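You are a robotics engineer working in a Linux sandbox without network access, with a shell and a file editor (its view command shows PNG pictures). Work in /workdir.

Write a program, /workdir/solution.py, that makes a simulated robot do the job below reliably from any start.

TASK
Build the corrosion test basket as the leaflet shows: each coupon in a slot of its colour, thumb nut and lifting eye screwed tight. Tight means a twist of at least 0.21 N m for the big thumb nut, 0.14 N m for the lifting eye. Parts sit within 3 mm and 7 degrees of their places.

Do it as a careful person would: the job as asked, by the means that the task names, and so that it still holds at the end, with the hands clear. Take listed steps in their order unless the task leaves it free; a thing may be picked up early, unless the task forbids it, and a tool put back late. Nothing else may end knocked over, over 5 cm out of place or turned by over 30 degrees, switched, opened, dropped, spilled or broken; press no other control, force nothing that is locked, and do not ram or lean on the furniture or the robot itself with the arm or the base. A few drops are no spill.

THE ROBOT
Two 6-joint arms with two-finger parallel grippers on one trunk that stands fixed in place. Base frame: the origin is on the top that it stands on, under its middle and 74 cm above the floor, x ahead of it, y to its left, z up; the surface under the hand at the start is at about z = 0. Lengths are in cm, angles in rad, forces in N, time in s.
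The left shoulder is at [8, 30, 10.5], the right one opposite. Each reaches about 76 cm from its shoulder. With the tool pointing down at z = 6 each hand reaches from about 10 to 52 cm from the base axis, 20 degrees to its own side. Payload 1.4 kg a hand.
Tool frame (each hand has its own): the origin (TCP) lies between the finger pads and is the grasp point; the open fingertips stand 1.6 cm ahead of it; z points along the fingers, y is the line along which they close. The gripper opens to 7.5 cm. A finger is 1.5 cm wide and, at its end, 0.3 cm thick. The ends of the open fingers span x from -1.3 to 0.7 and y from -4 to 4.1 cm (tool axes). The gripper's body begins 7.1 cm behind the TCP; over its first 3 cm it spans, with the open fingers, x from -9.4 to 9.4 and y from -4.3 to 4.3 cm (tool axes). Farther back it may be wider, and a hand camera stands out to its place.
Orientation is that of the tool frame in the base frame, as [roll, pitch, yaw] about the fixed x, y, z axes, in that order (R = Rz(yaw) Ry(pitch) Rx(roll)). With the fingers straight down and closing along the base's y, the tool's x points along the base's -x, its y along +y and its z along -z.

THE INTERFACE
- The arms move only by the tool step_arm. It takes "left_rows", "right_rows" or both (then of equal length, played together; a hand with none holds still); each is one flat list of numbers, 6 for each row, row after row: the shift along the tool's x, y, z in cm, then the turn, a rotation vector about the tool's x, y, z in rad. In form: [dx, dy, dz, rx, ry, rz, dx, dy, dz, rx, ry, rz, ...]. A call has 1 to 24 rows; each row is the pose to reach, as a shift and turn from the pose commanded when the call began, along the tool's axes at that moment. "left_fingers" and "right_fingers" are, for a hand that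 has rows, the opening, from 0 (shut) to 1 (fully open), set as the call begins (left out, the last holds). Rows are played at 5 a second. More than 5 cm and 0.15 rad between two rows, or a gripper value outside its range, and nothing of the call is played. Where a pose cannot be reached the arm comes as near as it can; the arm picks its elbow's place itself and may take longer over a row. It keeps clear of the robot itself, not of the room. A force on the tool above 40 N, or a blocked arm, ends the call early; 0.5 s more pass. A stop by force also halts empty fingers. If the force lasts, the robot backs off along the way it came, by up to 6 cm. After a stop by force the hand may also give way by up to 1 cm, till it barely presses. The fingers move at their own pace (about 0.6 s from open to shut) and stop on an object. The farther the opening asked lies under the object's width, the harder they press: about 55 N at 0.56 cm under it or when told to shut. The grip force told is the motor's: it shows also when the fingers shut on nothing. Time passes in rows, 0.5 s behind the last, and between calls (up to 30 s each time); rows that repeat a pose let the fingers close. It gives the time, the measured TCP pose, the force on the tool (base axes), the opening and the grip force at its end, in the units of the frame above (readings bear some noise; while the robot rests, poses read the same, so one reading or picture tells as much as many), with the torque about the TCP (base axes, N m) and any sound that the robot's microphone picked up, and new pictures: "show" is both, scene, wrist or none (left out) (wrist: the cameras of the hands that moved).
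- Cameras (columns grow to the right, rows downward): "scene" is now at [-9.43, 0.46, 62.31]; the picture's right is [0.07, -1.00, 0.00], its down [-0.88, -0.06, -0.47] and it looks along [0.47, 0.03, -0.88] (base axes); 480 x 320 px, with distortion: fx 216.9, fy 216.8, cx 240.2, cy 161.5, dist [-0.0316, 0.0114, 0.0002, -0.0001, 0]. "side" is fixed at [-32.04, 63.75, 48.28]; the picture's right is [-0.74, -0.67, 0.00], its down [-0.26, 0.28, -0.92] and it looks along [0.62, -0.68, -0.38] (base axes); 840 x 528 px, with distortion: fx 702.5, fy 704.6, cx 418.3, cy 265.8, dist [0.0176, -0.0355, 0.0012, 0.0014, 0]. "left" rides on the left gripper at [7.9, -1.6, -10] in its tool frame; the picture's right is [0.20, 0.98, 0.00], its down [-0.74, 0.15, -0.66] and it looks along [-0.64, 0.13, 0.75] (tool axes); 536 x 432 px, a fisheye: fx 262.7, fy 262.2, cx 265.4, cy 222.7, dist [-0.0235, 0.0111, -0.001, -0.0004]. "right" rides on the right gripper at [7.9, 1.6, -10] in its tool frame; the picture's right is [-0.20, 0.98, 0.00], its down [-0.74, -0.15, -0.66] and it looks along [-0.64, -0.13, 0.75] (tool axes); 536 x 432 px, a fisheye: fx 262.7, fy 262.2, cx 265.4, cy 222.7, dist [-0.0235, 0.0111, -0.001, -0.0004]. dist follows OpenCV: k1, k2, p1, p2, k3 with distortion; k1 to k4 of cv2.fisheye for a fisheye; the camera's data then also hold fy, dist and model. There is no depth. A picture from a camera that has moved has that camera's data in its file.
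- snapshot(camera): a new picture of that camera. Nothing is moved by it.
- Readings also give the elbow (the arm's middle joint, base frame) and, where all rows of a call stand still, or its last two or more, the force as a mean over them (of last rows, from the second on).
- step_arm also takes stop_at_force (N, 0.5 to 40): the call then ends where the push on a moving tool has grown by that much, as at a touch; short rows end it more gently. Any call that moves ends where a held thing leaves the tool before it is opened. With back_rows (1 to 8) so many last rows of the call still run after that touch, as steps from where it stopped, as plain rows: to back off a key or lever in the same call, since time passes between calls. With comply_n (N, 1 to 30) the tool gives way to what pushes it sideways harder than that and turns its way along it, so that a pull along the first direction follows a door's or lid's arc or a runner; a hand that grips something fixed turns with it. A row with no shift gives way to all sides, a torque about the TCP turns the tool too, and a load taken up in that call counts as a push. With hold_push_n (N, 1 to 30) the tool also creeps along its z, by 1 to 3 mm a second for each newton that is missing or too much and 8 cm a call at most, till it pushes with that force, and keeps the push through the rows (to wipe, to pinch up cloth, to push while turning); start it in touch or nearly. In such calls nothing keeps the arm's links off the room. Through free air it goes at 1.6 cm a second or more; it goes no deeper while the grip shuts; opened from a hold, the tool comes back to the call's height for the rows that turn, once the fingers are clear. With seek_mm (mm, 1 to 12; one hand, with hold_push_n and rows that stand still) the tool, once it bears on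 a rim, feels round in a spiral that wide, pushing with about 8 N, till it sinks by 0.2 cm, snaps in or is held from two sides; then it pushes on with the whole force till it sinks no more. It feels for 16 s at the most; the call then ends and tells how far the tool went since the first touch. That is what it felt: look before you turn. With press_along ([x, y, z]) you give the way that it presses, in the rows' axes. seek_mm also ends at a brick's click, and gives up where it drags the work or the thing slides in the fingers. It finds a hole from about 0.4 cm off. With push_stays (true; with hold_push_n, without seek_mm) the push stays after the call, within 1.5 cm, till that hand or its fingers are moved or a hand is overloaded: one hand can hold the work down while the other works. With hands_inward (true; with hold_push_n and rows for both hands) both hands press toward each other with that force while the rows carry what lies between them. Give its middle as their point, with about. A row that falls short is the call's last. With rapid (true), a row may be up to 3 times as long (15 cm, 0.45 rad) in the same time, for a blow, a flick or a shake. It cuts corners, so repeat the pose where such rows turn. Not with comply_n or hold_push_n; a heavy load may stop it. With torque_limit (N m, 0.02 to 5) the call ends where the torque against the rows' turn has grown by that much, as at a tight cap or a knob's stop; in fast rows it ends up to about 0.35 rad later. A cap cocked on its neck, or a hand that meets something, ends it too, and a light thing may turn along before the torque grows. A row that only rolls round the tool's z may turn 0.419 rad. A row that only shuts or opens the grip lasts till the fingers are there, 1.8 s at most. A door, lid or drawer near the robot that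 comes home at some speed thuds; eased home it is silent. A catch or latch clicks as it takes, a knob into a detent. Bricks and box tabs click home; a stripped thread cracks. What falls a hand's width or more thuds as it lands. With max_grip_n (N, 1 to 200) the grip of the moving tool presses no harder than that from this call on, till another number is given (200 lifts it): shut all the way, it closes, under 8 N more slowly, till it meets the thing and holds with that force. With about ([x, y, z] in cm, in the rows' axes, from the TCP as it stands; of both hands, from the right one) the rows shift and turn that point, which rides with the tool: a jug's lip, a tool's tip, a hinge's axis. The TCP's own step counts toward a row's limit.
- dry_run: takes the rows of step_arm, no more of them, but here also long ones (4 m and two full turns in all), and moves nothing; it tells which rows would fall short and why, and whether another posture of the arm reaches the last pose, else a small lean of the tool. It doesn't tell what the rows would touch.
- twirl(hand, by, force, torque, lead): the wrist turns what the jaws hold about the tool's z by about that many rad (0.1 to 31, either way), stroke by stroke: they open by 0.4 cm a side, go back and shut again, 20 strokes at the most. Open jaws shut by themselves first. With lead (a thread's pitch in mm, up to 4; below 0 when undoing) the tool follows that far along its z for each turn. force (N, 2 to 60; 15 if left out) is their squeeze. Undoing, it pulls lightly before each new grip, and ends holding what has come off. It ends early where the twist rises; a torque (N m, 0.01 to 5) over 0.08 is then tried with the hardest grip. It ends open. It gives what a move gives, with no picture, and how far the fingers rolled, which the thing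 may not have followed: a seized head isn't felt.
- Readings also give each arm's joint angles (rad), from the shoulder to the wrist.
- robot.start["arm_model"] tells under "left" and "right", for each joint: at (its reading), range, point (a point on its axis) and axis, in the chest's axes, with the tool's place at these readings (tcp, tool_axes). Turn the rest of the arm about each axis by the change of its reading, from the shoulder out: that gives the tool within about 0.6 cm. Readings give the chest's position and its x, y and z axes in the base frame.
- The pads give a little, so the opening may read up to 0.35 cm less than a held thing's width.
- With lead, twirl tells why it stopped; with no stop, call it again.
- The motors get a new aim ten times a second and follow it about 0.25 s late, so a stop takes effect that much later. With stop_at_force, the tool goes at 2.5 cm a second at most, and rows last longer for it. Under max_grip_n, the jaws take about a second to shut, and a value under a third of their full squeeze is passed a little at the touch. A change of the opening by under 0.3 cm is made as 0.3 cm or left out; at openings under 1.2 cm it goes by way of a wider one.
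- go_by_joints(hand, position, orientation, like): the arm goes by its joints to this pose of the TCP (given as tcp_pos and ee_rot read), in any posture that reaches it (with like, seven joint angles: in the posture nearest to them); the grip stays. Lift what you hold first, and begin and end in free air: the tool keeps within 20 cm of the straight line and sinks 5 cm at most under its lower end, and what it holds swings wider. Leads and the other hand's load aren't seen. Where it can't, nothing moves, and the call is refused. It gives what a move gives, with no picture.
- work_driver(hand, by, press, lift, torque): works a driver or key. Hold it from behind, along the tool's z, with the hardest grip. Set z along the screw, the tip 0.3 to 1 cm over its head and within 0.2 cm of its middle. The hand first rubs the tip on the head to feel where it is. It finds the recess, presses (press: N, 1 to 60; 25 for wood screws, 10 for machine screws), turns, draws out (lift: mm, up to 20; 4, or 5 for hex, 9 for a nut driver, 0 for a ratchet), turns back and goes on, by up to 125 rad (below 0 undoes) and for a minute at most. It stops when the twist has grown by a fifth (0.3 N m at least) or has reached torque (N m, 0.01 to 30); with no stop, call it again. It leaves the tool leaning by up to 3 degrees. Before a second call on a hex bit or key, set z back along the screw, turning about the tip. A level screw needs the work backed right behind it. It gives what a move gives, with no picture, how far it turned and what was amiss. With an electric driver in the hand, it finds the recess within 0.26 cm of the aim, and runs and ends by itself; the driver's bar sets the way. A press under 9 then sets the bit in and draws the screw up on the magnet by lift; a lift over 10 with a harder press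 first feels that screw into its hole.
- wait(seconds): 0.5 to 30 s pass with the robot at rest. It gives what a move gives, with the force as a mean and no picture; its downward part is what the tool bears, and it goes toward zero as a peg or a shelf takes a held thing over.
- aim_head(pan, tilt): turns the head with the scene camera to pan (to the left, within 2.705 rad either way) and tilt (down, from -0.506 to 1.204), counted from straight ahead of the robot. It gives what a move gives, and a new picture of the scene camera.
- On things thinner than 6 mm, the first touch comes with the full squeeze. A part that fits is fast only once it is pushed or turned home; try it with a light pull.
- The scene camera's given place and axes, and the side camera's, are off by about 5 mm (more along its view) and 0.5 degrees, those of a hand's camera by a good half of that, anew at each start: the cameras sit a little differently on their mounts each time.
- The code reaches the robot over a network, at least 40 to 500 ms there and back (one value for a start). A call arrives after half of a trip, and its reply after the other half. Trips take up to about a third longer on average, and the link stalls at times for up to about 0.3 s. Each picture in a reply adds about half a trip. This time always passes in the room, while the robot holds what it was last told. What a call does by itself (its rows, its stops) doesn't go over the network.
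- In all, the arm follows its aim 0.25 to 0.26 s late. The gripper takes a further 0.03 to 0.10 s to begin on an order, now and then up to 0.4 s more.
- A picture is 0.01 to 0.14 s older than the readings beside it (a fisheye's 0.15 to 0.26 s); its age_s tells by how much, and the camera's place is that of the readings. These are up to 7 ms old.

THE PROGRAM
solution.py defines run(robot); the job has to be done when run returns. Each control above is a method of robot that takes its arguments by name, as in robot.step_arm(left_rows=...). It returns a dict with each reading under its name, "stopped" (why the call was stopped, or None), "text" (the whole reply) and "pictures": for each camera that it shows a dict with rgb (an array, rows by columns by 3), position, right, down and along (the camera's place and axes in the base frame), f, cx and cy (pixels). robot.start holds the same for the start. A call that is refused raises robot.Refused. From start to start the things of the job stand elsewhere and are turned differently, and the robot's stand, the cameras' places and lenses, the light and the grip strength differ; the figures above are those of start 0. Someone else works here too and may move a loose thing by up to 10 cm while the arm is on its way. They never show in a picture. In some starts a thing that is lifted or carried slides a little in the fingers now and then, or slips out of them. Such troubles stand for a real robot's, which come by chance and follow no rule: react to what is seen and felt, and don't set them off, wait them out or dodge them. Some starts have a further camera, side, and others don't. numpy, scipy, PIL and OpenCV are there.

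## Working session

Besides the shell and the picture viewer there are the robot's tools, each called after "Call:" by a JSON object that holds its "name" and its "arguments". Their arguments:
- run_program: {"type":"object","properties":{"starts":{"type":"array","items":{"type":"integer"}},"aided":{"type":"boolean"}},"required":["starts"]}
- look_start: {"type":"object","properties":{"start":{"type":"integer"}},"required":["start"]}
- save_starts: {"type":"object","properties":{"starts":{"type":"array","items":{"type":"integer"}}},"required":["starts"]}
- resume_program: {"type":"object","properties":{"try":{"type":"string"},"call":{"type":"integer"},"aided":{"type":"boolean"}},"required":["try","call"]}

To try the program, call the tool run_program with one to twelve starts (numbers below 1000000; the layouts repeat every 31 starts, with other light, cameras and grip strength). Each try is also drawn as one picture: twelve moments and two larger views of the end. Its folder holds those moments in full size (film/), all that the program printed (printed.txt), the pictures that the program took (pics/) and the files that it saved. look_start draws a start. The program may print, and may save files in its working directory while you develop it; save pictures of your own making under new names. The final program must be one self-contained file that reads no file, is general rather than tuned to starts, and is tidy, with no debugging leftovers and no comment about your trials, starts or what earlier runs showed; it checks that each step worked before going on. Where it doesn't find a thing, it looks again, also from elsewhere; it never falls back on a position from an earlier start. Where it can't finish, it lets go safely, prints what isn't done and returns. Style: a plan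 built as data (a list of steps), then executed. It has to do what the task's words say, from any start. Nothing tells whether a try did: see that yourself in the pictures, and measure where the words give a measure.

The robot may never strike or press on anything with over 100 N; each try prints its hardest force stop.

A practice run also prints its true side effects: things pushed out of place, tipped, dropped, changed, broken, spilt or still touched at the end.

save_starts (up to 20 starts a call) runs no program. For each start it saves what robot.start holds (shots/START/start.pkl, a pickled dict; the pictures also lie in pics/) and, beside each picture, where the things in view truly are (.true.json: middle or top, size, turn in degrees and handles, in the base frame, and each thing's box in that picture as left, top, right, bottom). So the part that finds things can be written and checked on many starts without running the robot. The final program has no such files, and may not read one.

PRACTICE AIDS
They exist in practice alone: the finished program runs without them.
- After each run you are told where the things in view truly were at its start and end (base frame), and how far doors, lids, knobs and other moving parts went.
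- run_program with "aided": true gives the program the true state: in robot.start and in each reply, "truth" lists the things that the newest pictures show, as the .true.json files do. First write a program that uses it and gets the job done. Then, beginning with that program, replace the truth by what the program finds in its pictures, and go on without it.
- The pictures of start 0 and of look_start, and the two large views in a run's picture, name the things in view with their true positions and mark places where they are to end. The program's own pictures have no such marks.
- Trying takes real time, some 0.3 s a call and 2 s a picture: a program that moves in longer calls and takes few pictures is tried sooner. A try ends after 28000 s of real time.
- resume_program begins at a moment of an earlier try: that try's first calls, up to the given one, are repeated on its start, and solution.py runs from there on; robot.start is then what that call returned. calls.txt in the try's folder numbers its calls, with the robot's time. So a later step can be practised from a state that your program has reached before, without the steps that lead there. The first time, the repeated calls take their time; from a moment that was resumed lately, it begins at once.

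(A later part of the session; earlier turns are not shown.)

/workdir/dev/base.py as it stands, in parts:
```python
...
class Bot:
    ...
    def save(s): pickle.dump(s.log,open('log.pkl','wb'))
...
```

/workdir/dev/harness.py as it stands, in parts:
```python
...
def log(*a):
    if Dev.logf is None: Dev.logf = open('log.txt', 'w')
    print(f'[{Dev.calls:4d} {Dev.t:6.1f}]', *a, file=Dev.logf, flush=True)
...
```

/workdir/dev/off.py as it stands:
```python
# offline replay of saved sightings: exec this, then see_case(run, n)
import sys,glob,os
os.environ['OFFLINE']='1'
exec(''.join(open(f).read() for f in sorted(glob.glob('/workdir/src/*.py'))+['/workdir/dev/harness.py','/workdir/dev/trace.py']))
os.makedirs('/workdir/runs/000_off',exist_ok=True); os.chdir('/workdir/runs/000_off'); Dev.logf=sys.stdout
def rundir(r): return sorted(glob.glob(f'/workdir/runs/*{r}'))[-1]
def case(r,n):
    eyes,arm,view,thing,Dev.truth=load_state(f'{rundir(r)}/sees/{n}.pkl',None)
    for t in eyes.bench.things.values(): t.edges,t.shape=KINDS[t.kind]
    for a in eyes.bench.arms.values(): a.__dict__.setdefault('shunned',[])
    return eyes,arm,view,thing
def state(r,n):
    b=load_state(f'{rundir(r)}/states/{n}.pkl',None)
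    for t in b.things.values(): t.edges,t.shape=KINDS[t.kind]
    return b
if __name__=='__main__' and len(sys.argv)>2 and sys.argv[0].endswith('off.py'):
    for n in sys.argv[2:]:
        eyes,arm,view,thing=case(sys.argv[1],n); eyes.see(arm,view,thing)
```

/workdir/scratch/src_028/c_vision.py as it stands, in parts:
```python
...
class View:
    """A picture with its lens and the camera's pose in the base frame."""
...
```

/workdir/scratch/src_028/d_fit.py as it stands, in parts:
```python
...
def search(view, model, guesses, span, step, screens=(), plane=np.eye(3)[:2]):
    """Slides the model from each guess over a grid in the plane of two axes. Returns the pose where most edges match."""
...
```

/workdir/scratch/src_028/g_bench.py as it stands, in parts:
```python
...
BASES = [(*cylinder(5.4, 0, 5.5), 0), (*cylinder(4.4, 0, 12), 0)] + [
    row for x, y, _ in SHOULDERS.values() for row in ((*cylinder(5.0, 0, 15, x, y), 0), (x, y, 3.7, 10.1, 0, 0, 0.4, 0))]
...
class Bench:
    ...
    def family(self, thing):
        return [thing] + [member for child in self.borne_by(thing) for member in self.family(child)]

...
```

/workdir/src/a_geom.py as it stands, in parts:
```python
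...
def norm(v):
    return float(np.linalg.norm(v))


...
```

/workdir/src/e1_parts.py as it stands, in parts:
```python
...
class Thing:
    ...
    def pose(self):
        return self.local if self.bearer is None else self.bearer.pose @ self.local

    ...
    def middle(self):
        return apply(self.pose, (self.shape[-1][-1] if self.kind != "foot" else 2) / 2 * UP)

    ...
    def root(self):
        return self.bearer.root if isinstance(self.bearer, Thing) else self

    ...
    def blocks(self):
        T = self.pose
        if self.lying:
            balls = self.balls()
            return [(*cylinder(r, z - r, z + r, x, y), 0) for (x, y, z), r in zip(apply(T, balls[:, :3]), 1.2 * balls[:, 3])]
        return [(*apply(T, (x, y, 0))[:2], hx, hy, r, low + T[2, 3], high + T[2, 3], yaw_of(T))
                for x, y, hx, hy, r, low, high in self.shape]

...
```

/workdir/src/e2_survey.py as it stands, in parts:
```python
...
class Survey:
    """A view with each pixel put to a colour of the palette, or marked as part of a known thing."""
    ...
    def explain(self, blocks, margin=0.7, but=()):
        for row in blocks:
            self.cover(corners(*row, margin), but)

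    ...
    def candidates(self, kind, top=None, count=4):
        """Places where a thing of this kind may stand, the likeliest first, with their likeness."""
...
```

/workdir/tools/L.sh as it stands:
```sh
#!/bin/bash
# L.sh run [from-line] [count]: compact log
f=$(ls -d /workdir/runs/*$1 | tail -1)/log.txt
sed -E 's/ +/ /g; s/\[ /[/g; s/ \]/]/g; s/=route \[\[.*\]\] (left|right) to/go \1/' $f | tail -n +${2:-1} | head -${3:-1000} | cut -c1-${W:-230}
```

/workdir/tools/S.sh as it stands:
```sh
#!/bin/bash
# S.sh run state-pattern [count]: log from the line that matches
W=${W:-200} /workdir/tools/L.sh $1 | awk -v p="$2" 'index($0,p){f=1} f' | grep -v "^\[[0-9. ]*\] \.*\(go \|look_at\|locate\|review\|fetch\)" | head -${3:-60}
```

```bash
cd /workdir; W=200 tools/S.sh 029_start71 "screw nut" 400 | grep -v "=fingers" | awk '/fit eye/{exit} {print}' | tail -75 | cut -c1-170
```

```text
[407 818.8] .=sweep None tcp [26.9 3.23 13.74] lean 10 gap 3.03 F [0.7 0.1 0.4] lag [1 -7 -5 -2 0 -7] M 0.01 tw 0.01
[408 820.4] .=sweep None tcp [27.09 3.3 13.76] lean 10 gap 3.03 F [0.7 2.1 0.1] lag [0 -6 -6 1 -4 -11] M 0.0 tw 0.02
[409 822.0] .=sweep None tcp [27.29 3.19 13.71] lean 10 gap 3.03 F [-2.2 2.2 0.5] lag [-1 -7 -6 5 -3 -1] M 0.0 tw -0.02
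[411 826.6] .=sweep None tcp [27.01 2.82 13.88] lean 10 gap 5.24 F [-0.8 0.7 -1.1] lag [2 -5 -3 7 1 -2] M 0.04 tw 0.00
[413 829.6] .=sweep None tcp [26.82 3.06 13.94] lean 10 gap 3.03 F [0.5 1.5 0.5] lag [1 -6 1 -6 3 -9] M 0.04 tw 0.04
[414 831.2] .=sweep None tcp [26.84 3.27 13.93] lean 10 gap 3.03 F [1.6 1.2 -0.6] lag [1 -3 -3 -6 2 -7] M 0.02 tw 0.01
[415 833.1] .=sweep None tcp [27.1 3.32 13.89] lean 10 gap 3.03 F [-2.1 2.6 -0.1] lag [-1 -6 -1 -3 -3 -10] M 0.01 tw 0.02
[416 834.8] .=sweep None tcp [27.3 3.22 13.9] lean 10 gap 3.03 F [0.6 0.7 0.3] lag [0 -3 -5 5 -6 -11] M 0.03 tw 0.04
[418 839.2] .=sweep None tcp [26.98 2.77 13.99] lean 10 gap 5.2 F [-0.3 2.2 -0.9] lag [5 -4 0 5 -2 -5] M -0.04 tw -0.03
[420 842.2] .=sweep None tcp [26.77 3.05 14.02] lean 10 gap 3.03 F [0.7 -1.8 3.] lag [3 -3 0 -6 2 -11] M 0.02 tw 0.03
[421 843.8] .=sweep None tcp [26.87 3.27 14.] lean 10 gap 3.03 F [1. 0. -1.4] lag [0 -1 -2 -5 2 -6] M -0.03 tw -0.01
[422 845.4] .=sweep None tcp [27.1 3.34 14.01] lean 10 gap 3.03 F [-0.2 1.8 0.1] lag [-2 -2 -1 -3 -1 -9] M 0.04 tw 0.04
[423 847.0] .=sweep None tcp [27.31 3.23 13.95] lean 10 gap 3.03 F [-0.8 2.2 0.7] lag [-2 -3 -3 3 -4 -10] M 0.03 tw 0.04
[425 851.4] .=sweep None tcp [26.95 2.79 14.01] lean 10 gap 5.2 F [-1. 0.8 -0.8] lag [3 -2 -1 5 2 -3] M 0.01 tw -0.01
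[427 854.4] .=sweep None tcp [26.75 3.1 14.03] lean 10 gap 3.03 F [0.8 0.3 1.3] lag [1 0 -3 -5 4 -11] M 0.03 tw 0.04
[428 856.0] .=sweep None tcp [26.84 3.33 14.02] lean 10 gap 3.03 F [0.8 0.1 -0.2] lag [-2 0 -4 -6 3 -12] M 0.01 tw 0.03
[429 857.6] .=sweep None tcp [27.09 3.41 14.05] lean 10 gap 3.03 F [1.6 0.4 0.3] lag [-2 -1 -1 -6 -2 -9] M 0.02 tw 0.02
[430 859.2] .=sweep None tcp [27.37 3.25 14.] lean 10 gap 3.03 F [-0.2 1.8 0.4] lag [-3 -1 -3 4 -4 -5] M 0.01 tw 0.00
[432 863.6] .=sweep None tcp [26.97 2.81 14.1] lean 10 gap 5.2 F [-0.2 -1.4 -0.2] lag [4 -1 0 4 -2 -2] M -0.01 tw -0.02
[434 866.6] .=sweep None tcp [26.87 3.11 14.1] lean 10 gap 3.03 F [-0.6 0. -0.9] lag [-2 1 -2 -2 6 -4] M -0.02 tw -0.02
[435 868.2] .=sweep None tcp [26.9 3.22 14.09] lean 10 gap 3.03 F [0.7 0.3 -0.1] lag [1 0 0 -5 -1 -9] M 0.02 tw 0.03
[436 869.8] .=sweep None tcp [27.1 3.3 14.09] lean 10 gap 3.03 F [-1.2 0.6 -0.1] lag [-3 1 -2 0 1 -10] M 0.03 tw 0.04
[437 871.4] .=sweep None tcp [27.26 3.19 14.06] lean 10 gap 3.03 F [-0.2 1.9 0.1] lag [-2 1 -3 3 0 -4] M 0.02 tw 0.00
[439 875.8] .=sweep None tcp [26.98 2.91 14.12] lean 10 gap 5.2 F [-0.5 -1.3 -0.3] lag [0 1 -1 3 2 2] M -0.03 tw -0.05
[441 878.8] .=sweep None tcp [26.87 3.08 14.16] lean 10 gap 3.03 F [-0.4 0.8 0.4] lag [0 1 0 -3 4 -7] M 0.06 tw 0.03
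[442 880.4] .=sweep None tcp [26.97 3.27 14.11] lean 10 gap 3.03 F [-1.5 0.5 0.7] lag [-4 0 1 -5 5 -7] M 0.07 tw 0.04
[443 882.1] .=sweep None tcp [27.1 3.29 14.13] lean 10 gap 3.03 F [-0.2 0.6 -0.4] lag [-2 1 0 -2 1 -9] M -0.01 tw 0.01
[444 883.7] .=sweep None tcp [27.3 3.17 14.11] lean 10 gap 3.03 F [-0.4 1. 0.5] lag [-3 0 1 2 1 -7] M 0.02 tw 0.02
[446 888.3] .=sweep None tcp [27. 2.94 14.2] lean 10 gap 5.2 F [-0.8 1.9 -0.3] lag [0 -1 4 -3 0 -2] M 0.05 tw 0.01
[448 891.3] .=sweep None tcp [26.82 3.07 14.21] lean 10 gap 3.03 F [-0.6 -0.5 0.3] lag [0 1 3 -7 5 -7] M 0.01 tw 0.01
[449 892.9] .=sweep None tcp [26.92 3.24 14.19] lean 10 gap 3.03 F [-1.3 1.1 0.1] lag [-2 -2 5 -10 4 -5] M 0.0 tw -0.01
[450 894.5] .=sweep None tcp [27.09 3.31 14.18] lean 10 gap 3.03 F [0.6 -1. 1.] lag [-5 0 3 -6 5 -10] M 0.04 tw 0.04
[451 896.2] .=sweep None tcp [27.3 3.2 14.15] lean 10 gap 3.03 F [-0.1 1.6 1.5] lag [-4 1 1 0 2 -8] M 0.05 tw 0.04
[453 900.7] .=sweep None tcp [27.02 2.88 14.14] lean 10 gap 5.2 F [0. -0.9 -0.5] lag [2 0 1 3 -2 -2] M -0.01 tw -0.03
[455 904.1] .=sweep None tcp [26.84 3.07 14.11] lean 10 gap 3.03 F [-1. -0.2 -0.5] lag [0 1 -1 -3 5 -10] M 0.05 tw 0.04
[456 905.8] .=sweep None tcp [26.9 3.24 14.12] lean 10 gap 3.03 F [0.9 -1.2 1.7] lag [-3 0 0 -5 7 -6] M 0.05 tw 0.02
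[457 907.4] .=sweep None tcp [27.09 3.3 14.12] lean 10 gap 3.03 F [1.2 -0.2 -0.3] lag [-4 0 1 -3 6 -8] M 0.0 tw 0.01
[458 908.9] .=sweep None tcp [27.26 3.2 14.07] lean 10 gap 3.03 F [0. -0.3 -1.2] lag [-4 -1 0 1 3 -11] M 0.02 tw 0.04
[460 913.3] .=sweep None tcp [26.93 2.9 13.99] lean 10 gap 5.2 F [0. 0.6 -0.6] lag [3 -1 -3 3 0 -5] M -0.01 tw -0.01
[462 916.3] .=sweep None tcp [26.84 3.08 13.99] lean 10 gap 3.03 F [-0.8 0.7 0.7] lag [-1 -2 -2 -2 6 -9] M 0.02 tw 0.02
[463 917.9] .=sweep None tcp [26.95 3.29 13.99] lean 10 gap 3.03 F [-0.8 -0.2 -0.1] lag [-4 -2 -2 -4 4 -9] M 0.02 tw 0.03
[464 919.5] .=sweep None tcp [27.08 3.29 13.98] lean 10 gap 3.03 F [0.8 -0.1 -0.8] lag [-2 -2 -2 -1 1 -10] M 0.03 tw 0.04
[465 921.1] .=sweep None tcp [27.3 3.18 13.95] lean 10 gap 3.03 F [-0.6 1.9 0.3] lag [-2 -2 -4 5 -2 -8] M 0.03 tw 0.02
[467 925.5] .=sweep None tcp [27.08 2.95 14.09] lean 10 gap 5.24 F [0.2 1. -0.1] lag [-2 -2 1 1 0 -4] M 0.0 tw -0.01
[469 928.5] .=sweep None tcp [26.91 3.05 14.06] lean 10 gap 3.03 F [0.4 0.9 0.3] lag [1 -3 2 -3 1 -6] M 0.04 tw 0.02
[470 930.1] .=sweep None tcp [26.97 3.18 14.06] lean 10 gap 3.03 F [-2.5 2.8 0.2] lag [-1 -3 2 -4 3 -7] M 0.02 tw 0.02
[471 931.7] .=sweep None tcp [27.13 3.24 14.06] lean 10 gap 3.03 F [-1.2 1.2 2.1] lag [-2 -2 1 -1 1 -8] M 0.03 tw 0.02
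[472 933.3] .=sweep None tcp [27.21 3.14 14.07] lean 10 gap 3.03 F [-0.5 0.6 -0.5] lag [0 -1 0 3 1 -19] M 0.08 tw 0.11
[474 937.7] .=sweep None tcp [27.08 2.86 14.] lean 10 gap 5.2 F [-1.1 -0.8 -0.2] lag [-1 -3 0 6 2 1] M -0.02 tw -0.04
[476 940.3] .=sweep None tcp [27.04 2.97 14.] lean 10 gap 3.03 F [-1.2 -0.6 0.2] lag [-2 -4 0 -2 1 -17] M 0.07 tw 0.09
[477 941.9] .=sweep None tcp [27.02 3.15 13.99] lean 10 gap 3.03 F [-1.2 0. 0.] lag [-6 -4 0 -7 -2 -52] M 0.43 tw 0.45
[480 944.9] fit226 sight_foot share 0.58 n 82 moved [0.03 -0.05 -0.08 -0.13 -0.08 0.25]
[480 944.9] ..=see False left foot est [27.15 2.99 -0.] yaw -5.5 tilt 0.2 TRUE [27.7, 3.4, 7.4] z0 0.0 yaw -14.0 tilt 0
[480 944.9] .=see False left nut est [27.11 2.98 12.] yaw -13.5 tilt 0.2 local [0. 0. 12. 0. 0. -8.02] TRUE [27.7, 3.4, 12.7] z0 12.1 yaw 39.0 tilt 0
[482 947.3] fit227 sight_foot share 0.51 n 80 moved [-0. -0.11 -0.1 0.17 0.16 -2.89]
[482 947.3] ...=see False left foot est [27.15 2.99 -0.] yaw -5.5 tilt 0.2 TRUE [27.7, 3.4, 7.4] z0 0.0 yaw -14.0 tilt 0
[482 947.3] ..=see False left nut est [27.11 2.98 12.] yaw -13.5 tilt 0.2 local [0. 0. 12. 0. 0. -8.02] TRUE [27.7, 3.4, 12.7] z0 12.1 yaw 39.0 tilt 0
[485 950.5] fit228 sight_foot share 0.52 n 85 moved [-0.02 -0.04 -0.13 0.53 0.01 -1.65]
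[485 950.5] ...=see False left foot est [27.15 2.99 -0.] yaw -5.5 tilt 0.2 TRUE [27.7, 3.4, 7.4] z0 0.0 yaw -14.0 tilt 0
[485 950.5] ..=see False left nut est [27.11 2.98 12.] yaw -13.5 tilt 0.2 local [0. 0. 12. 0. 0. -8.02] TRUE [27.7, 3.4, 12.7] z0 12.1 yaw 39.0 tilt 0
[488 955.2] fit229 sight_rack share 0.96 n 79 moved [0.15 0.06 0.04 -0.06 0.05 0.03]
[488 955.2] fit230 sight_foot share 0.44 n 80 moved [-0.04 -0.05 0.1 -0.09 0.52 -3.08]
[488 955.2] ...=see False left foot est [27.1 3. 0.] yaw -5.3 tilt 0.0 TRUE [27.7, 3.4, 7.4] z0 0.0 yaw -14.0 tilt 0
[488 955.2] ..=see False left nut est [27.1 3. 12.] yaw -13.3 tilt 0.0 local [0. 0. 12. 0. 0. -8.02] TRUE [27.7, 3.4, 12.7] z0 12.1 yaw 39.0 tilt 0
[489 955.2] TROUBLE the nut is not seen in its place
[489 955.2] recover <screw nut>
[491 958.6] screw <screw nut>
[493 961.4] fit231 sight_foot share 0.62 n 90 moved [0.04 0.01 -0.01 0.09 -0.02 -1.78]
[493 961.4] .=see True left foot est [27.25 3.1 -0.01] yaw -7.1 tilt 0.1 TRUE [27.7, 3.4, 7.4] z0 0.0 yaw -14.0 tilt 0
[495 966.0] .=settle None miss [0.05 -0.03 0.] rot [0.14 -0.14 -0.1] droop [0 -5 4 -1 -1 -4]
[497 969.0] .=sweep None tcp [27.34 3.11 13.82] lean 10 gap 3.09 F [-1.5 1.9 -0.2] lag [-6 -5 2 1 -8 -54] M 0.37 tw 0.42
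[500 972.0] fit232 sight_foot share 0.60 n 84 moved [-0. 0.04 -0.04 0.14 0.03 2.4]
[500 972.0] ..=see True left foot est [27.46 3.14 -0.04] yaw -3.0 tilt 0.1 TRUE [28.0, 3.4, 7.4] z0 0.0 yaw -52.0 tilt 0
[500 972.0] fit233 refine_nut share 0.81 n 29 moved [0.05 0.02 -0.03 0.05 0.12 0.]
[500 972.0] .=see True left nut est [27.47 3.11 11.96] yaw -3.0 tilt 0.1 local [0. 0. 12. 0. 0. -0.] TRUE [28.0, 3.4, 12.7] z0 12.1 yaw -2.0 tilt 0
```

```bash
cd /workdir; cat src/e2_survey.py
```

```text
# ---------------------------------------------------------------- finding things by their colours
# A colour is told by its brightness, redness and greenness, as logarithms and relative to the bench top.

PALETTE = {"bench": (0, 0, 0), "shade": (-0.4, 0, 0), "white": (0.55, 0.42, 0.22), "grey": (0.15, 0.31, 0.13),
           "dark": (-0.6, 0.33, 0.15), "blue": (-0.42, -0.5, -0.29), "purple": (-0.32, 0.35, -0.21),
           "warm": (0.1, 0.9, 0.45)}
# The height at which a thing shows its colours, its radius there, and the least share of each group of colours.
LOOKS = {
    "rack": (1.8, 5.4, [(0.6, "purple")]),
    "carrier": (1.8, 5.4, [(0.5, "white"), (0.08, "warm"), (0.9, "white", "warm", "grey", "dark")]),
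    "foot": (1.5, 5.7, [(0.92, "white")]),
    "keeper": (0.8, 5.4, [(0.9, "grey")]),
    "sleeve": (2.0, 1.0, [(0.8, "blue")]),
    "nut": (0.8, 1.5, [(0.9, "dark")]),
    "eye": (1.0, 1.9, [(0.55, "white", "grey"), (0.08, "white")]),
}
BACKGROUND = ("bench", "shade", "purple")
BUILT_ON = [(0.95, "white", "grey", "warm", "dark", "blue")]
CELL, MAP_CORNER = 0.4, np.array([-10.0, -60.0])
MAP = np.stack(np.meshgrid(*[MAP_CORNER[i] + CELL * np.arange(n) for i, n in enumerate((200, 320))], indexing="ij"), -1)


def disc(radius):
    reach = np.arange(-int(radius / CELL), int(radius / CELL) + 1) * CELL
    return (np.hypot(*np.meshgrid(reach, reach)) <= radius).astype(np.uint8)


def cells_of(points):
    index = np.rint((np.asarray(points)[..., :2] - MAP_CORNER) / CELL).astype(int)
    return tuple(np.clip(index[..., i], 0, MAP.shape[i] - 1) for i in range(2))


class Survey:
    """A view with each pixel put to a colour of the palette, or marked as part of a known thing."""

    NAMES = list(PALETTE) + ["known"]

    def __init__(self, view):
        self.view = view
        logs = np.log(cv2.GaussianBlur(view.rgb, (0, 0), 0.5) + 4)
        rows, cols, inside = self.pixels_of(0.0)
        top = logs[rows, cols][inside]
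        blueness = top[:, 2] - top[:, 0]
        bench = np.median(top[blueness > np.percentile(blueness, 97) - 0.15], 0)
        red, green, blue = np.moveaxis(logs - bench, -1, 0)
        tones = np.stack([green, red - blue, green - blue], -1)
        misfit = (((tones[:, :, None] - list(PALETTE.values())) * [0.55, 1, 1.3]) ** 2).sum(-1)
        self.colours = misfit.argmin(-1).astype(np.uint8)

    def pixels_of(self, height):
        uv = self.view.project(np.dstack([MAP, np.full(MAP.shape[:2], height)]))
        rows, cols = (np.clip(np.rint(uv[..., 1 - i]).astype(int), 0, self.view.rgb.shape[i] - 1) for i in range(2))
        return rows, cols, self.view.inside(uv)

    def among(self, names):
        return np.isin(np.arange(len(self.NAMES)), [self.NAMES.index(name) for name in names])[self.colours]

    def cover(self, points, but=()):
        """Marks the pixels that the hull of these points covers, but for those of some colours."""
        if (apply(inv(self.view.pose), points)[:, 2] > 0).all():
            hull = cv2.convexHull(np.rint(self.view.project(points)).astype(np.int32))
            inside = cv2.fillConvexPoly(np.zeros_like(self.colours), hull, 1) > 0
            self.colours[inside & ~self.among(but)] = self.NAMES.index("known")

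    def explain(self, blocks, margin=0.7, but=()):
        for row in blocks:
            self.cover(corners(*row, margin), but)

    def ignore_wide(self, point, width):
        """Marks whatever is neither bench nor rack, and would be wider than this at the distance of the point."""
        radius = width / 2 * self.view.focal[0] / norm(point - self.view.pose[:3, 3])
        solid = ~self.among((*BACKGROUND, "known"))
        cores = cv2.distanceTransform(solid.astype(np.uint8), cv2.DIST_L2, 5) > radius
        near = cv2.distanceTransform((~cores).astype(np.uint8), cv2.DIST_L2, 5) < 1.6 * radius
        self.colours[near & solid] = self.NAMES.index("known")

    def mask(self, height, *names):
        """The map's cells that show one of these colours."""
        rows, cols, inside = self.pixels_of(height)
        return self.among(names)[rows, cols] & inside

    def share(self, height, radius, *names):
        kernel = disc(radius).astype(np.float32)
        return cv2.filter2D(self.mask(height, *names).astype(np.float32), -1, kernel / kernel.sum())

    def likeness(self, kind, top):
        """How much each cell looks like a thing of this kind, built on up to top, with bare bench around it."""
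        height, radius, groups = (top, 5.4, BUILT_ON) if top else LOOKS[kind]
        unknown = np.maximum(1 - self.share(height, radius, "known"), 0.3)
        within = np.prod([np.minimum(self.share(height, radius, *names) / unknown / least, 1) for least, *names in groups], 0)
        within *= 0.3 + 0.7 * unknown
        middle = self.share(height, radius + 0.5, *{name for _, *names in groups for name in names})
        if kind == "rack":
            return within * middle
        inner, outer = disc(radius + 1.0).sum(), disc(radius + 2.6).sum()
        bare = [self.share(height, radius + more, "bench", "shade", "blue", "known") for more in (1.0, 2.6)]
        around = (bare[1] * outer - bare[0] * inner) / (outer - inner)
        return within * (0.7 + 0.3 * middle) * np.clip((around - 0.4) / 0.5, 0.2, 1)

    def candidates(self, kind, top=None, count=4):
        """Places where a thing of this kind may stand, the likeliest first, with their likeness."""
        likeness, found = self.likeness(kind, top) * (np.abs(MAP[..., 0] - 30) < 32) * (np.abs(MAP[..., 1]) < 50), []
        while len(found) < count and likeness.max() > 0.1:
            cell = np.unravel_index(likeness.argmax(), likeness.shape)
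            found.append((self.rack_at(MAP[cell]) if kind == "rack" else at(*MAP[cell]), likeness[cell]))
            likeness[np.linalg.norm(MAP - MAP[cell], axis=2) < 2 * LOOKS[kind][1] + 1] = 0
        return found

    def rack_at(self, xy):
        purple = cv2.morphologyEx(self.mask(1.8, "purple").astype(np.uint8), cv2.MORPH_OPEN, disc(0.5))
        patches = cv2.connectedComponents(cv2.morphologyEx(purple, cv2.MORPH_CLOSE, disc(2.0)))[1]
        points = MAP[(patches == patches[cells_of(xy)]) & (purple > 0)]
        middle, (length, width), degrees = cv2.minAreaRect(np.r_[points, [xy]].astype(np.float32))
        return at(*middle, 0, wrap(degrees * DEG + (PI / 2 if width > length else 0), PI))

    def is_bare(self, xy):
        return self.share(0.8, 1.2, "bench", "shade")[cells_of(xy)] > 0.95

    def clutter(self):
        """Each cell's distance from whatever stands on the bench, ahead of the robot, and is not known."""
        taken = self.mask(0.0, *self.NAMES[2:-1]) & (MAP[..., 0] > 16)
        taken = cv2.morphologyEx(taken.astype(np.uint8), cv2.MORPH_OPEN, disc(0.9))
        return CELL * cv2.distanceTransform(1 - taken, cv2.DIST_L2, 5)
```

```bash
cd /workdir; cat src/e1_parts.py | sed -n 150,274p; cat src/d_fit.py; ls runs/029_start71/pics | grep scene | tail -12
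```

```text
def slab(half_length, half_width, low, high):
    return 0, 0, half_length, half_width, 0, low, high


KINDS = {
    "foot": (foot_edges, [cylinder(6, 0, 1.5), cylinder(0.3, 1.5, 3, *PIN[:2]), cylinder(0.4, 1.5, ROD_TOP)]),
    "carrier": (carrier_edges, [cylinder(5.6, 0, 1.8), cylinder(1.2, 1.8, 3.6)]),
    "sleeve": (sleeve_edges, [cylinder(0.9, 0, 4)]),
    "coupon": (coupon_edges, [slab(1, 0.15, 0, 7)]),
    "guard": (guard_edges, [cylinder(0.5, 0, 7.1), cylinder(0.3, 7.1, 8.1)]),
    "keeper": (keeper_edges, [cylinder(5.6, 0, 0.8), cylinder(1.2, 0.8, 2.4)]),
    "washer": (washer_edges, [cylinder(1.25, 0, 0.5)]),
    "nut": (nut_edges, [cylinder(1.6, 0, 1.3)]),
    "eye": (eye_edges, [cylinder(1.05, 0, 1.8), slab(1.55, 0.35, 1.8, 4.6)]),
    "rack": (rack_edges, [slab(12.8, 5.5, 0, 1.8)]),
}
# How a part can rest on a level top: the height of its middle, the tilt of its axis, and its roll about that axis.
RESTS = {
    "sleeve": [(2.0, 0, 0), (0.9, PI / 2, 0)],
    "coupon": [(0.15, PI / 2, 0), (1.0, PI / 2, PI / 2)],
    "guard": [(0.5, PI / 2, 0), (4.05, 0, 0)],
    "washer": [(0.25, 0, 0)],
    "nut": [(0.65, 0, 0)],
    "eye": [(0.89, 103 * DEG, 0)],
}
REVERSIBLE = ("sleeve", "coupon")


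def lain(kind, places):
    """The pose of a part whose middle, yaw, tilt and roll are given, or a stack of such poses."""
    places = np.asarray(places, float)
    T = np.zeros(places.shape[:-1] + (4, 4))
    T[..., :3, :3], T[..., 3, 3] = Rotation.from_euler("ZXZ", places[..., 3:]).as_matrix(), 1
    T[..., :3, 3] = places[..., :3] - KINDS[kind][1][-1][-1] / 2 * T[..., :3, 2]
    return T


def at_rest(kind, T):
    """The poses in which a part can rest on the bench at the place T, the usual one first."""
    return [T @ lain(kind, (0, 0, height, 0, tilt, roll)) for height, tilt, roll in RESTS.get(kind, ())] or [T]


def corners(x, y, half_x, half_y, radius, low, high, yaw=0.0, margin=0.0):
    rim = np.array([polar(1, (i + 0.5) * PI / 8) for i in range(16)])
    rim = rim * (radius + margin) + np.sign(rim) * [half_x, half_y, 0]
    return apply(at(x, y, 0, yaw), np.r_[rim + low * UP, rim + (high + margin) * UP])


def distances(points, blocks):
    """Distance from each point to each block; a block's row is followed by its yaw."""
    x, y, half_x, half_y, radius, low, high, yaw = blocks.T
    dx, dy, z = points[..., 0, None] - x, points[..., 1, None] - y, points[..., 2, None]
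    u, v = np.abs(dx * np.cos(yaw) + dy * np.sin(yaw)) - half_x, np.abs(dy * np.cos(yaw) - dx * np.sin(yaw)) - half_y
    level = np.hypot(np.maximum(u, 0), np.maximum(v, 0)) + np.minimum(np.maximum(u, v), 0) - radius
    upright = np.maximum(low - z, z - high)
    return np.hypot(np.maximum(level, 0), np.maximum(upright, 0)) + np.minimum(np.maximum(level, upright), 0)


class Thing:
    """A part or the rack. Its pose is kept relative to what bears it: another thing, a hand, or the bench (None).

    posture is the way it rests on the bench: its pose relative to the place under its middle.
    origin and target, each a relative pose and a bearer, tell where a hand took it and is to put it."""

    def __init__(self, name, kind, local, bearer=None):
        self.name, self.kind, self.local, self.bearer = name, kind, local, bearer
        self.edges, self.shape = KINDS[kind]
        self.sighted, self.posture, self.mishaps = False, np.eye(4), 0
        self.origin = self.target = None

    @property
    def held(self):
        return self.bearer is not None and not isinstance(self.bearer, Thing)

    @property
    def pose(self):
        return self.local if self.bearer is None else self.bearer.pose @ self.local

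    @property
    def grounded(self):
        """Its pose without the error in the height at which it was seen on the bench."""
        return self.pose if self.bearer else moved(self.pose, -(self.pose @ inv(self.posture))[2, 3] * UP)

    @property
    def middle(self):
        return apply(self.pose, (self.shape[-1][-1] if self.kind != "foot" else 2) / 2 * UP)

    @property
    def lying(self):
        return tilt_of(self.pose) > 0.3

    @property
    def root(self):
        return self.bearer.root if isinstance(self.bearer, Thing) else self

    def reverse(self):
        """Takes its other end for its top."""
        turn = end_for_end(self.shape[-1][-1])
        self.local, self.posture = self.local @ turn, self.posture @ turn

    def solids(self, T):
        return [solid_at(T, prism(r, low, high, x, y) if r else block((-hx, -hy, low), (hx, hy, high)))
                for x, y, hx, hy, r, low, high in self.shape]

    def blocks(self):
        T = self.pose
        if self.lying:
            balls = self.balls()
            return [(*cylinder(r, z - r, z + r, x, y), 0) for (x, y, z), r in zip(apply(T, balls[:, :3]), 1.2 * balls[:, 3])]
        return [(*apply(T, (x, y, 0))[:2], hx, hy, r, low + T[2, 3], high + T[2, 3], yaw_of(T))
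                for x, y, hx, hy, r, low, high in self.shape]

    def balls(self):
        """Balls along the rims of its blocks, in its own axes."""
        balls = []
        for x, y, hx, hy, r, low, high in self.shape:
            size = min(max(hy, r), (high - low) / 2, 0.9)
            count = 1 if r <= size else int(4 * r) + 2
            plan = [polar(r - size, 2 * PI * i / count) for i in range(count)] if r else [(hx - size, 0, 0), (size - hx, 0, 0)]
            for z in np.linspace(low + size, high - size, int((high - low - 2 * size) / 1.2 + 1.8)):
                balls += [(x + px, y + py, z, size) for px, py, _ in plan]
        return np.array(balls)


def visible_edges(view, model, T, screens):
    """The model's edges at pose T that no screen (a solid in the base frame) hides, in the model's own axes."""
    edges = model(apply(inv(T), view.pose[:3, 3]))
    points = apply(T, edges[:, :3])
    return edges[view.inside(view.project(points)) & ~hidden(view.pose[:3, 3], points, screens, 0.12)]


def search(view, model, guesses, span, step, screens=(), plane=np.eye(3)[:2]):
    """Slides the model from each guess over a grid in the plane of two axes. Returns the pose where most edges match."""
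    smooth = cv2.GaussianBlur(view.rgb, (0, 0), 1.3)
    slope_u, slope_v = (cv2.Sobel(smooth, -1, *order, scale=1 / 8) for order in ((1, 0), (0, 1)))
    grid = np.arange(-round(span / step), round(span / step) + 1) * step
    shifts = np.array([(x, y) for x in grid for y in grid if np.hypot(x, y) <= span + step / 2]) @ plane
    to_camera, best = inv(view.pose), (guesses[0], 0.0)
    for guess in guesses:
        edges = placed(to_camera @ guess, visible_edges(view, model, guess, screens))
        if len(edges) < 8:
            continue
        points = edges[:, :3] + (shifts @ to_camera[:3, :3].T)[:, None]
        uv = view.pixels(points)
        along = view.pixels(edges[:, :3] + 0.01 * edges[:, 3:6]) - view.pixels(edges[:, :3])
        along /= np.maximum(np.linalg.norm(along, axis=1, keepdims=True), 1e-9)
        u, v = uv[..., 0].astype(np.float32), uv[..., 1].astype(np.float32)
        du, dv = cv2.remap(slope_u, u, v, cv2.INTER_LINEAR), cv2.remap(slope_v, u, v, cv2.INTER_LINEAR)
        inward = du * along[:, 1:] - dv * along[:, :1]
        askew = np.sqrt(((du * along[:, :1] + dv * along[:, 1:]) ** 2).mean(2))
        height = np.where(edges[:, 9] > 0, np.sqrt((inward ** 2).mean(2)), (inward * edges[:, 6:9]).sum(2))
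        score = (height / (np.abs(height) + 2 * askew + 3) * view.inside(uv)).sum(1)
        if score.max() > best[1]:
            best = moved(guess, shifts[score.argmax()]), score.max()
    return best[0]


class Fit:
    """A model's pose after fitting, how well the picture fixes it, and the share of its edges that were found."""

    def __init__(self, T, information, share, count):
        self.pose, self.information, self.share, self.count = T, information, share, count


def fit(view, model, guess, spread, screens=(), reaches=(4, 3, 2, 1.5, 1.5), least_step=5.0, prior=None):
    """Moves the model onto the picture's edges; spread is how far it may lie off the prior, in its own axes."""
    T, to_camera = guess, inv(view.pose)
    prior = guess if prior is None else prior
    stiffness = np.diag(1 / np.square(spread))
    for reach in reaches:
        edges = visible_edges(view, model, T, screens)
        if len(edges) < 6:
            return Fit(T, np.zeros((6, 6)), 0.0, 0)
        uv, normal, offset, height = find_edges(view, placed(to_camera @ T, edges), reach)
        nudged = [apply(to_camera @ T @ pose(d[:3], d[3:]), edges[:, :3]) for d in np.eye(6) * 1e-4]
        J = np.stack([((view.pixels(p) - uv) * normal).sum(1) for p in nudged], 1) / 1e-4
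        trust = np.where(height > least_step, height / (height + 3 * least_step), 0) / 0.35 ** 2
        pull = stiffness @ twist(inv(T) @ prior)
        d, scale = np.zeros(6), reach / 2
        for _ in range(5):
            weight = trust / (1 + ((offset - J @ d) / scale) ** 2) ** 2
            information = J.T @ (weight[:, None] * J)
            d = np.linalg.solve(information + stiffness, J.T @ (weight * offset) + pull)
            scale = max(0.85 * scale, reach / 3)
        T = T @ pose(d[:3], d[3:])
    found = (trust > 0) & (np.abs(offset - J @ d) < 0.6)
    return Fit(T, information, float(found.mean()), int(found.sum()))


733_scene.json
733_scene.png
736_scene.json
736_scene.png
739_scene.json
739_scene.png
740_scene.json
740_scene.png
758_scene.json
758_scene.png
761_scene.json
761_scene.png
```

```bash
cd /workdir; cat > dev/d3.py <<'EOF'
# d3.py RUN PIC STATE : survey for the built foot
exec(open('/workdir/dev/off.py').read().split("if __name__")[0])
import json
def scene(r,pic):
    d=rundir(r); j=json.load(open(f'{d}/pics/{pic}_scene.json')); j['rgb']=np.array(Image.open(f'{d}/pics/{pic}_scene.png').convert('RGB'))
    return View(j)
r,pic,st=sys.argv[1:4]
b=state(r,st); S=Survey(scene(r,pic)); S.explain(BASES)
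S.explain([row for t in b.things.values() if t.root.name!='foot' for row in t.blocks()])
top=max(p.middle[2] for p in b.bench.family(b.things['foot']) if p.kind in('carrier','keeper'))
print(b.things['foot'].pose[:3,3],top,[(T[:2,3],round(float(l),2)) for T,l in S.candidates('foot',top)])
pal=np.array([(90,120,160),(60,80,100),(255,255,255),(170,170,170),(40,40,40),(0,0,255),(160,0,160),(255,160,0),(0,160,0)],np.uint8)
Image.fromarray(np.hstack([S.view.rgb.astype(np.uint8),pal[S.colours]])).resize((1920,640),0).save('/workdir/scratch/a.png')
EOF
ls runs/029_start71/pics | grep scene.png | tr '\n' ' '; grep -n "aim_head" runs/029_start71/calls.txt | tail -5;
```

```text
000_scene.png 009_scene.png 010_scene.png 040_scene.png 065_scene.png 097_scene.png 129_scene.png 155_scene.png 187_scene.png 217_scene.png 237_scene.png 266_scene.png 294_scene.png 314_scene.png 336_scene.png 355_scene.png 382_scene.png 402_scene.png 530_scene.png 533_scene.png 536_scene.png 548_scene.png 562_scene.png 657_scene.png 660_scene.png 663_scene.png 670_scene.png 673_scene.png 676_scene.png 677_scene.png 681_scene.png 687_scene.png 690_scene.png 691_scene.png 712_scene.png 714_scene.png 715_scene.png 733_scene.png 736_scene.png 739_scene.png 740_scene.png 758_scene.png 761_scene.png 7:7 15.7 s aim_head
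626:626 1215.2 s aim_head
640:640 1251.2 s aim_head
664:664 1318.8 s aim_head
689:689 1380.8 s aim_head
```

```bash
cd /workdir; python3 dev/d3.py 029_start71 677 536
```

```text
[27.14  2.95  0.07] 10.372342891206427 [(array([22.8,  3.6]), 0.64), (array([17.2, 36. ]), 0.42), (array([40.8, 44. ]), 0.27), (array([36.8, -7.2]), 0.25)]
```

View /workdir/scratch/a.png

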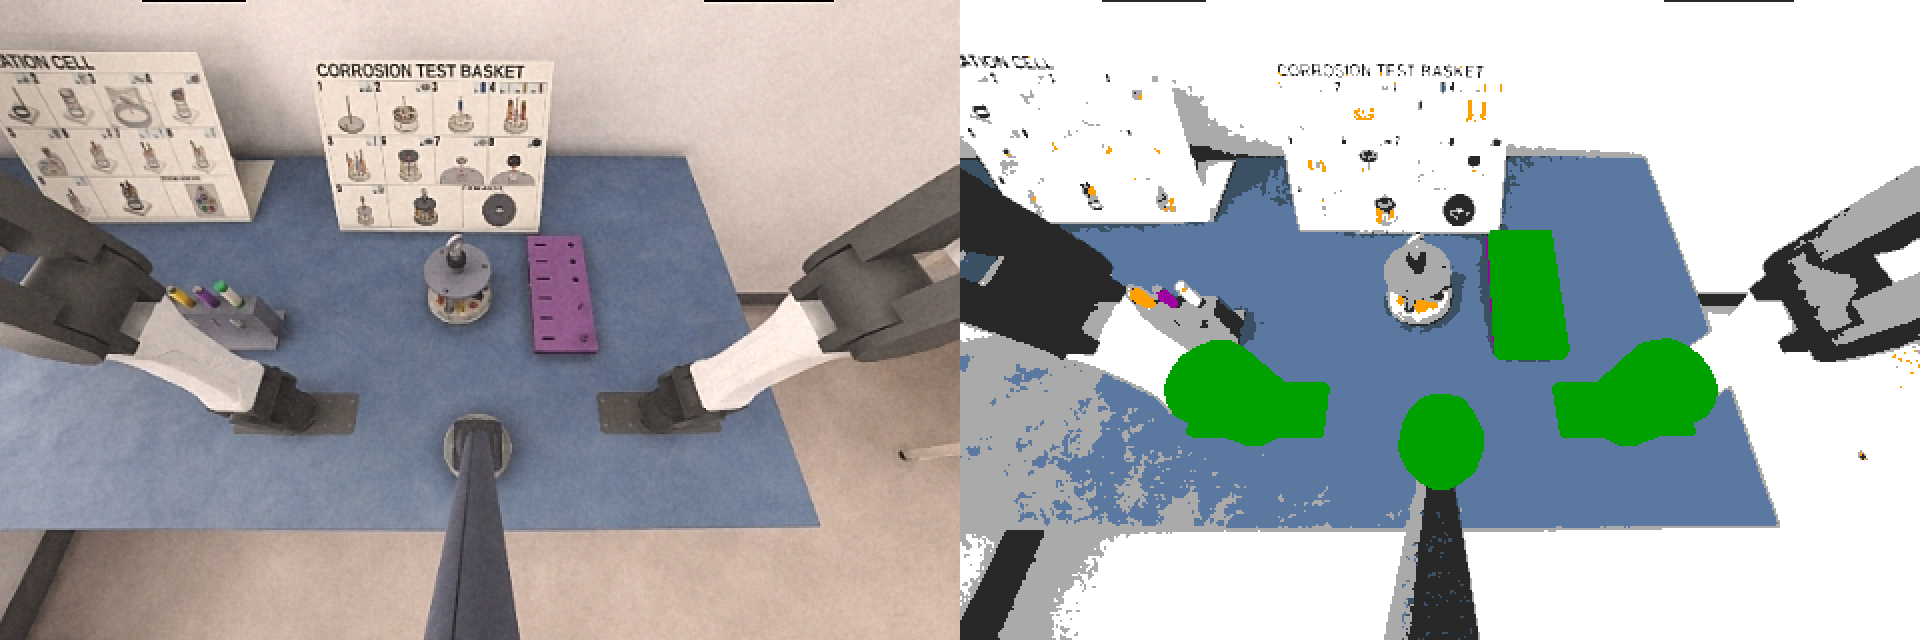

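```bash
cd /workdir; cat > tools/jumps.py <<'EOF'
import re,glob,sys,ast
import numpy as np
for f in sorted(glob.glob('/workdir/runs/0[12]*_start*/log.txt')+glob.glob('/workdir/runs/03*_start*/log.txt')):
    last={}; step=''; held=set()
    for l in open(f):
        if 'STATE' in l: step=l.split('STATE')[1].strip()
        m=re.search(r'=pick None tcp',l)
        m2=re.search(r'\.pick (.+?) grip',l)
        if m2: cur=m2.group(1)
        if '=fingers' in l and 'cur' in dir(): last.pop(cur,None)
        if 'let_go' in l: last.pop(l.split('let_go')[1].strip(),None)
        m=re.search(r'=see (True|False) \w+ (.+?) est .*TRUE (\[.*?\]) z0 \S+ yaw (\S+)',l)
        if m and 'inhand' not in l and m.group(2) in('foot','carrier','keeper','rack','sleeve','nut','eye'):
            p=np.array(ast.literal_eval(m.group(3))); n=m.group(2)
            if n in last and np.linalg.norm(p-last[n][0])>1.5: print(f.split('/')[3],step,'|',n,last[n][0],p,'yaw',last[n][1],m.group(4),l[:14])
            last[n]=(p,m.group(4))
EOF
python3 tools/jumps.py | tail -40; sed -n 1,60p runs/029_start70/log.txt | head -0; W=200 tools/S.sh 029_start70 "fit coupon 2" 75 | cut -c1-190
```

```text
018_start3 44 carrier | carrier [20.8 18.8  1.8] [20.8 23.9  1.8] yaw -108.0 -103.0 [  47  107.4] 
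025_start11 134 fit coupon 3 | foot [33.1 10.3  7.4] [27.8  7.2  7.6] yaw -130.0 -108.0 [ 153  302.5] 
025_start18 36 fit carrier | carrier [22.4 29.1  1.8] [15.7 28.6  1.8] yaw 115.0 116.0 [  39   75.6] 
026_start11 55 3 fit carrier | carrier [21.4 18.   1.8] [23.5 24.   1.8] yaw 60.0 59.0 [  61  138.2] 
[140 285.1] STATE 140 6 fit coupon 2
[140 285.1] fit <fit coupon 2>
[141 285.1] ..pick coupon 2 grip(2.5 left w0.3 lean 10/10 to carrier)
[143 291.4] fit82 sight_rack share 0.88 n 340 moved [-0.08 -0.09 0.05 -0.65 0.28 0.02]
[143 291.4] ...=see True left rack est [24.27 -14.34 0.2] yaw -23.4 tilt 0.6
[146 298.4] ...=settle None miss [-0.02 -0.04 0.08] rot [-0.13 -0. 0.33] droop [-2 1 -3 2 -5 3]
[147 300.6] ...=fingers None tcp [19.77 -8.96 7.75] lean 11 gap 0.21 F [0.2 0.3 -0.3] lag [-1 1 -1 1 -5 4]
[148 302.7] ..=pick None tcp [19.82 -8.91 10.76] lean 11 gap 0.21 F [-0.1 1.8 -0.6] lag [-4 3 -8 5 -3 5]
[148 302.7] .insert coupon 2 1.40 0.00
[148 302.7] ..take_aim coupon 2 1.40
[150 308.4] fit83 in_hand_coupon2 share 0.94 n 33 moved [-0.02 -0.01 0. -0.01 -0.19 -0.12]
[150 308.4] fit84 in_hand_coupon2 share 0.94 n 33 moved [0.02 -0.02 0.01 0.04 0.17 -0.25]
[150 308.4] fit85 in_hand_coupon2 share 0.97 n 32 moved [-0.01 0.03 -0.01 0.24 -1.02 0.2]
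[150 308.4] fit86 in_hand_coupon2 share 0.94 n 33 moved [-0.02 -0.01 0. -0.01 -0.19 -0.12]
[150 308.4] fit87 in_hand_coupon2 share 0.94 n 33 moved [0.02 -0.02 0.01 0.04 0.17 -0.25]
[150 308.4] fit88 in_hand_coupon2 share 0.97 n 32 moved [-0.01 0.03 -0.01 0.24 -1.02 0.2]
[150 308.4] ...=see True left coupon 2 est [43.11 18.14 6.65] yaw 164.4 tilt 0.7 inhand [1.12 -0.01 7.05] TRUE [43.1, 17.9, 10.5] z0 7.0 yaw -16.0 tilt 1
[150 308.4] fit89 sight_foot share 0.92 n 157 moved [-0.06 -0.04 0.15 0. 0.56 0.18]
[150 308.4] ...=see True left foot est [37.33 18.25 -0.22] yaw -75.0 tilt 0.5 TRUE [37.4, 17.9, 7.4] z0 0.0 yaw -75.0 tilt 0
[154 316.5] ..=settle None miss [-0.01 -0.03 -0.08] rot [-0.01 0.1 0.09] droop [-3 -3 1 2 -1 3]
[155 318.7] ..=push_to 0.02 to 0.40 rel [0.04 0.13 0.42 0.03 -0.1 -0.15] F [0.1 -0.1 -0.7]
[156 320.2] ..=push_to 0.50 to -0.45 rel [-0.01 0.11 0.05 0.16 0.24 -0.11] F [1.5 0.2 1.3]
[156 320.2] .let_go coupon 2
[158 322.3] ..=fingers None tcp [40.65 17.17 8.87] lean 10 gap 1.21 F [-0.7 0.5 0.2] lag [-2 -4 2 -1 -1 2]
[160 324.2] fit90 sight_foot share 0.84 n 187 moved [0.03 0.02 0.03 -0.26 0.3 -0.07]
[160 324.2] ..=see True left foot est [37.28 18.08 -0.16] yaw -75.3 tilt 0.4 TRUE [37.4, 17.9, 7.4] z0 0.0 yaw -75.0 tilt 0
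[160 324.2] fit91 refine_coupon2 share 0.10 n 2 moved [-0. 0.03 0. 0. 0. -0.7]
[160 324.2] fit92 refine_coupon2 share 0.10 n 2 moved [-0. 0.03 0. 0. 0. -0.7]
[160 324.2] .=see False left coupon 2 est [40.77 17.13 1.72] yaw 164.7 tilt 0.4 local [1.8 3.12 0.4 -0. -0. -120.01] TRUE [40.9, 16.8, 5.5] z0 2.0 yaw -16.0 tilt 4
[162 326.6] fit93 sight_keeper share 0.99 n 95 moved [0.05 -0.09 0.05 -0.05 -0.22 -0.05]
[162 326.6] fit94 sight_foot share 0.80 n 193 moved [-0.07 -0.06 0.2 -0.26 0.37 0.15]
[162 326.6] ...=see True left foot est [37.29 18.14 0.] yaw -75.1 tilt 0.4 TRUE [37.4, 17.9, 7.4] z0 0.0 yaw -75.0 tilt 0
[162 326.6] fit95 refine_coupon2 share 0.00 n 0 moved [0. 0. 0. 0. 0. 0.]
[162 326.6] no overlay OpenCV(4.12.0) /io/opencv/modules/imgproc/src/imgwarp.cpp:1703: error: (-215:Assertion failed) !_map1.empty() in function 'remap'

[162 326.6] fit96 refine_coupon2 share 0.00 n 0 moved [0. 0. 0. 0. 0. 0.]
[162 326.6] no overlay OpenCV(4.12.0) /io/opencv/modules/imgproc/src/imgwarp.cpp:1703: error: (-215:Assertion failed) !_map1.empty() in function 'remap'

[162 326.6] ..=see False left coupon 2 est [40.78 17.19 1.88] yaw 164.9 tilt 0.4 local [1.8 3.12 0.4 -0. -0. -120.01] TRUE [40.9, 16.8, 5.5] z0 2.0 yaw -16.0 tilt 4
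[165 329.9] fit97 sight_keeper share 0.99 n 101 moved [0. -0.03 -0. 0.19 -0.12 0.32]
[165 329.9] fit98 sight_foot share 0.82 n 193 moved [0.06 0.03 -0.04 -0.27 -0.08 0.29]
[165 329.9] ...=see True left foot est [37.27 18.16 0.14] yaw -74.9 tilt 0.3 TRUE [37.4, 17.9, 7.4] z0 0.0 yaw -75.0 tilt 0
[165 329.9] fit99 refine_coupon2 share 0.12 n 3 moved [-0.01 0.05 0. 0.27 0.07 -1.16]
[165 329.9] fit100 refine_coupon2 share 0.12 n 3 moved [-0.01 0.05 0. 0.27 0.07 -1.16]
[165 329.9] ..=see False left coupon 2 est [40.75 17.24 2.03] yaw 165.1 tilt 0.3 local [1.8 3.12 0.4 -0. -0. -120.01] TRUE [40.9, 16.8, 5.5] z0 2.0 yaw -16.0 tilt 4
[168 333.0] fit101 sight_foot share 0.85 n 211 moved [0.02 0.01 0.02 -0.05 0.39 0.17]
[168 333.0] ...=see True left foot est [37.24 18.19 0.03] yaw -75.0 tilt 0.4 TRUE [37.4, 17.9, 7.4] z0 0.0 yaw -75.0 tilt 0
[168 333.0] fit102 refine_coupon2 share 0.38 n 10 moved [0.02 0.03 -0.05 -0.4 0.26 -1.92]
[168 333.0] fit103 refine_coupon2 share 0.38 n 10 moved [0.02 0.03 -0.05 -0.4 0.26 -1.92]
[168 333.0] ..=see False left coupon 2 est [40.72 17.25 1.91] yaw 165.0 tilt 0.4 local [1.8 3.12 0.4 -0. -0. -120.01] TRUE [40.9, 16.8, 5.5] z0 2.0 yaw -16.0 tilt 4
[169 333.0] TROUBLE the coupon 2 is not seen in its place
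[169 333.0] recover <fit coupon 2>
[170 335.0] .=fingers None tcp [34.51 21.47 14.47] lean 40 gap 7.5 F [0.4 -0.3 -0.1] lag [-4 -1 0 6 8 4]
[171 336.8] fit <fit coupon 2>
[172 336.8] fit104 sight_foot share 0.92 n 220 moved [-0.02 0.04 0.03 0.02 0.34 0.06]
[172 336.8] ..=see True left foot est [37.24 18.13 0.02] yaw -75.1 tilt 0.3 TRUE [37.4, 17.9, 7.4] z0 0.0 yaw -75.0 tilt 0
[172 336.8] fit105 refine_coupon2 share 0.38 n 10 moved [0.03 0.03 -0.08 -0.44 0.58 -1.75]
[172 336.8] fit106 refine_coupon2 share 0.38 n 10 moved [0.03 0.03 -0.08 -0.44 0.58 -1.75]
[172 336.8] .=see False left coupon 2 est [40.72 17.18 1.92] yaw 164.9 tilt 0.3 local [1.8 3.12 0.4 -0. -0. -120.01] TRUE [40.9, 16.8, 5.5] z0 2.0 yaw -16.0 tilt 4
[174 339.7] fit107 sight_keeper share 0.99 n 95 moved [-0. -0.04 0.06 -0.03 -0.25 -0.2]
[174 339.7] fit108 sight_foot share 0.67 n 162 moved [-0.05 -0.1 0.26 -0.16 0.35 0.08]
[174 339.7] ...=see True left foot est [37.21 18.11 0.05] yaw -75.1 tilt 0.4 TRUE [37.4, 17.9, 7.4] z0 0.0 yaw -75.0 tilt 0
[174 339.7] fit109 refine_coupon2 share 0.00 n 0 moved [0. 0. 0. 0. 0. 0.]
[174 339.7] no overlay OpenCV(4.12.0) /io/opencv/modules/imgproc/src/imgwarp.cpp:1703: error: (-215:Assertion failed) !_map1.empty() in function 'remap'

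[174 339.7] fit110 refine_coupon2 share 0.00 n 0 moved [0. 0. 0. 0. 0. 0.]
[174 339.7] no overlay OpenCV(4.12.0) /io/opencv/modules/imgproc/src/imgwarp.cpp:1703: error: (-215:Assertion failed) !_map1.empty() in function 'remap'

[174 339.7] ..=see False left coupon 2 est [40.69 17.17 1.94] yaw 164.9 tilt 0.4 local [1.8 3.12 0.4 -0. -0. -120.01] TRUE [40.9, 16.8, 5.5] z0 2.0 yaw -16.0 tilt 4
[177 343.0] fit111 sight_keeper share 1.00 n 102 moved [0. -0.03 -0.03 0.27 -0.25 0.38]
[177 343.0] fit112 sight_foot share 0.79 n 186 moved [0.05 -0.11 0.13 -0.44 -0.06 0.4]
[177 343.0] ...=see True left foot est [37.22 18.14 0.12] yaw -74.8 tilt 0.4 TRUE [37.4, 17.9, 7.4] z0 0.0 yaw -75.0 tilt 0
[177 343.0] fit113 refine_coupon2 share 0.08 n 2 moved [-0.01 0.05 0. 0.24 0.06 -1.15]
[177 343.0] fit114 refine_coupon2 share 0.08 n 2 moved [-0.01 0.05 0. 0.24 0.06 -1.15]
[177 343.0] ..=see False left coupon 2 est [40.71 17.23 2.] yaw 165.2 tilt 0.4 local [1.8 3.12 0.4 -0. -0. -120.01] TRUE [40.9, 16.8, 5.5] z0 2.0 yaw -16.0 tilt 4
```

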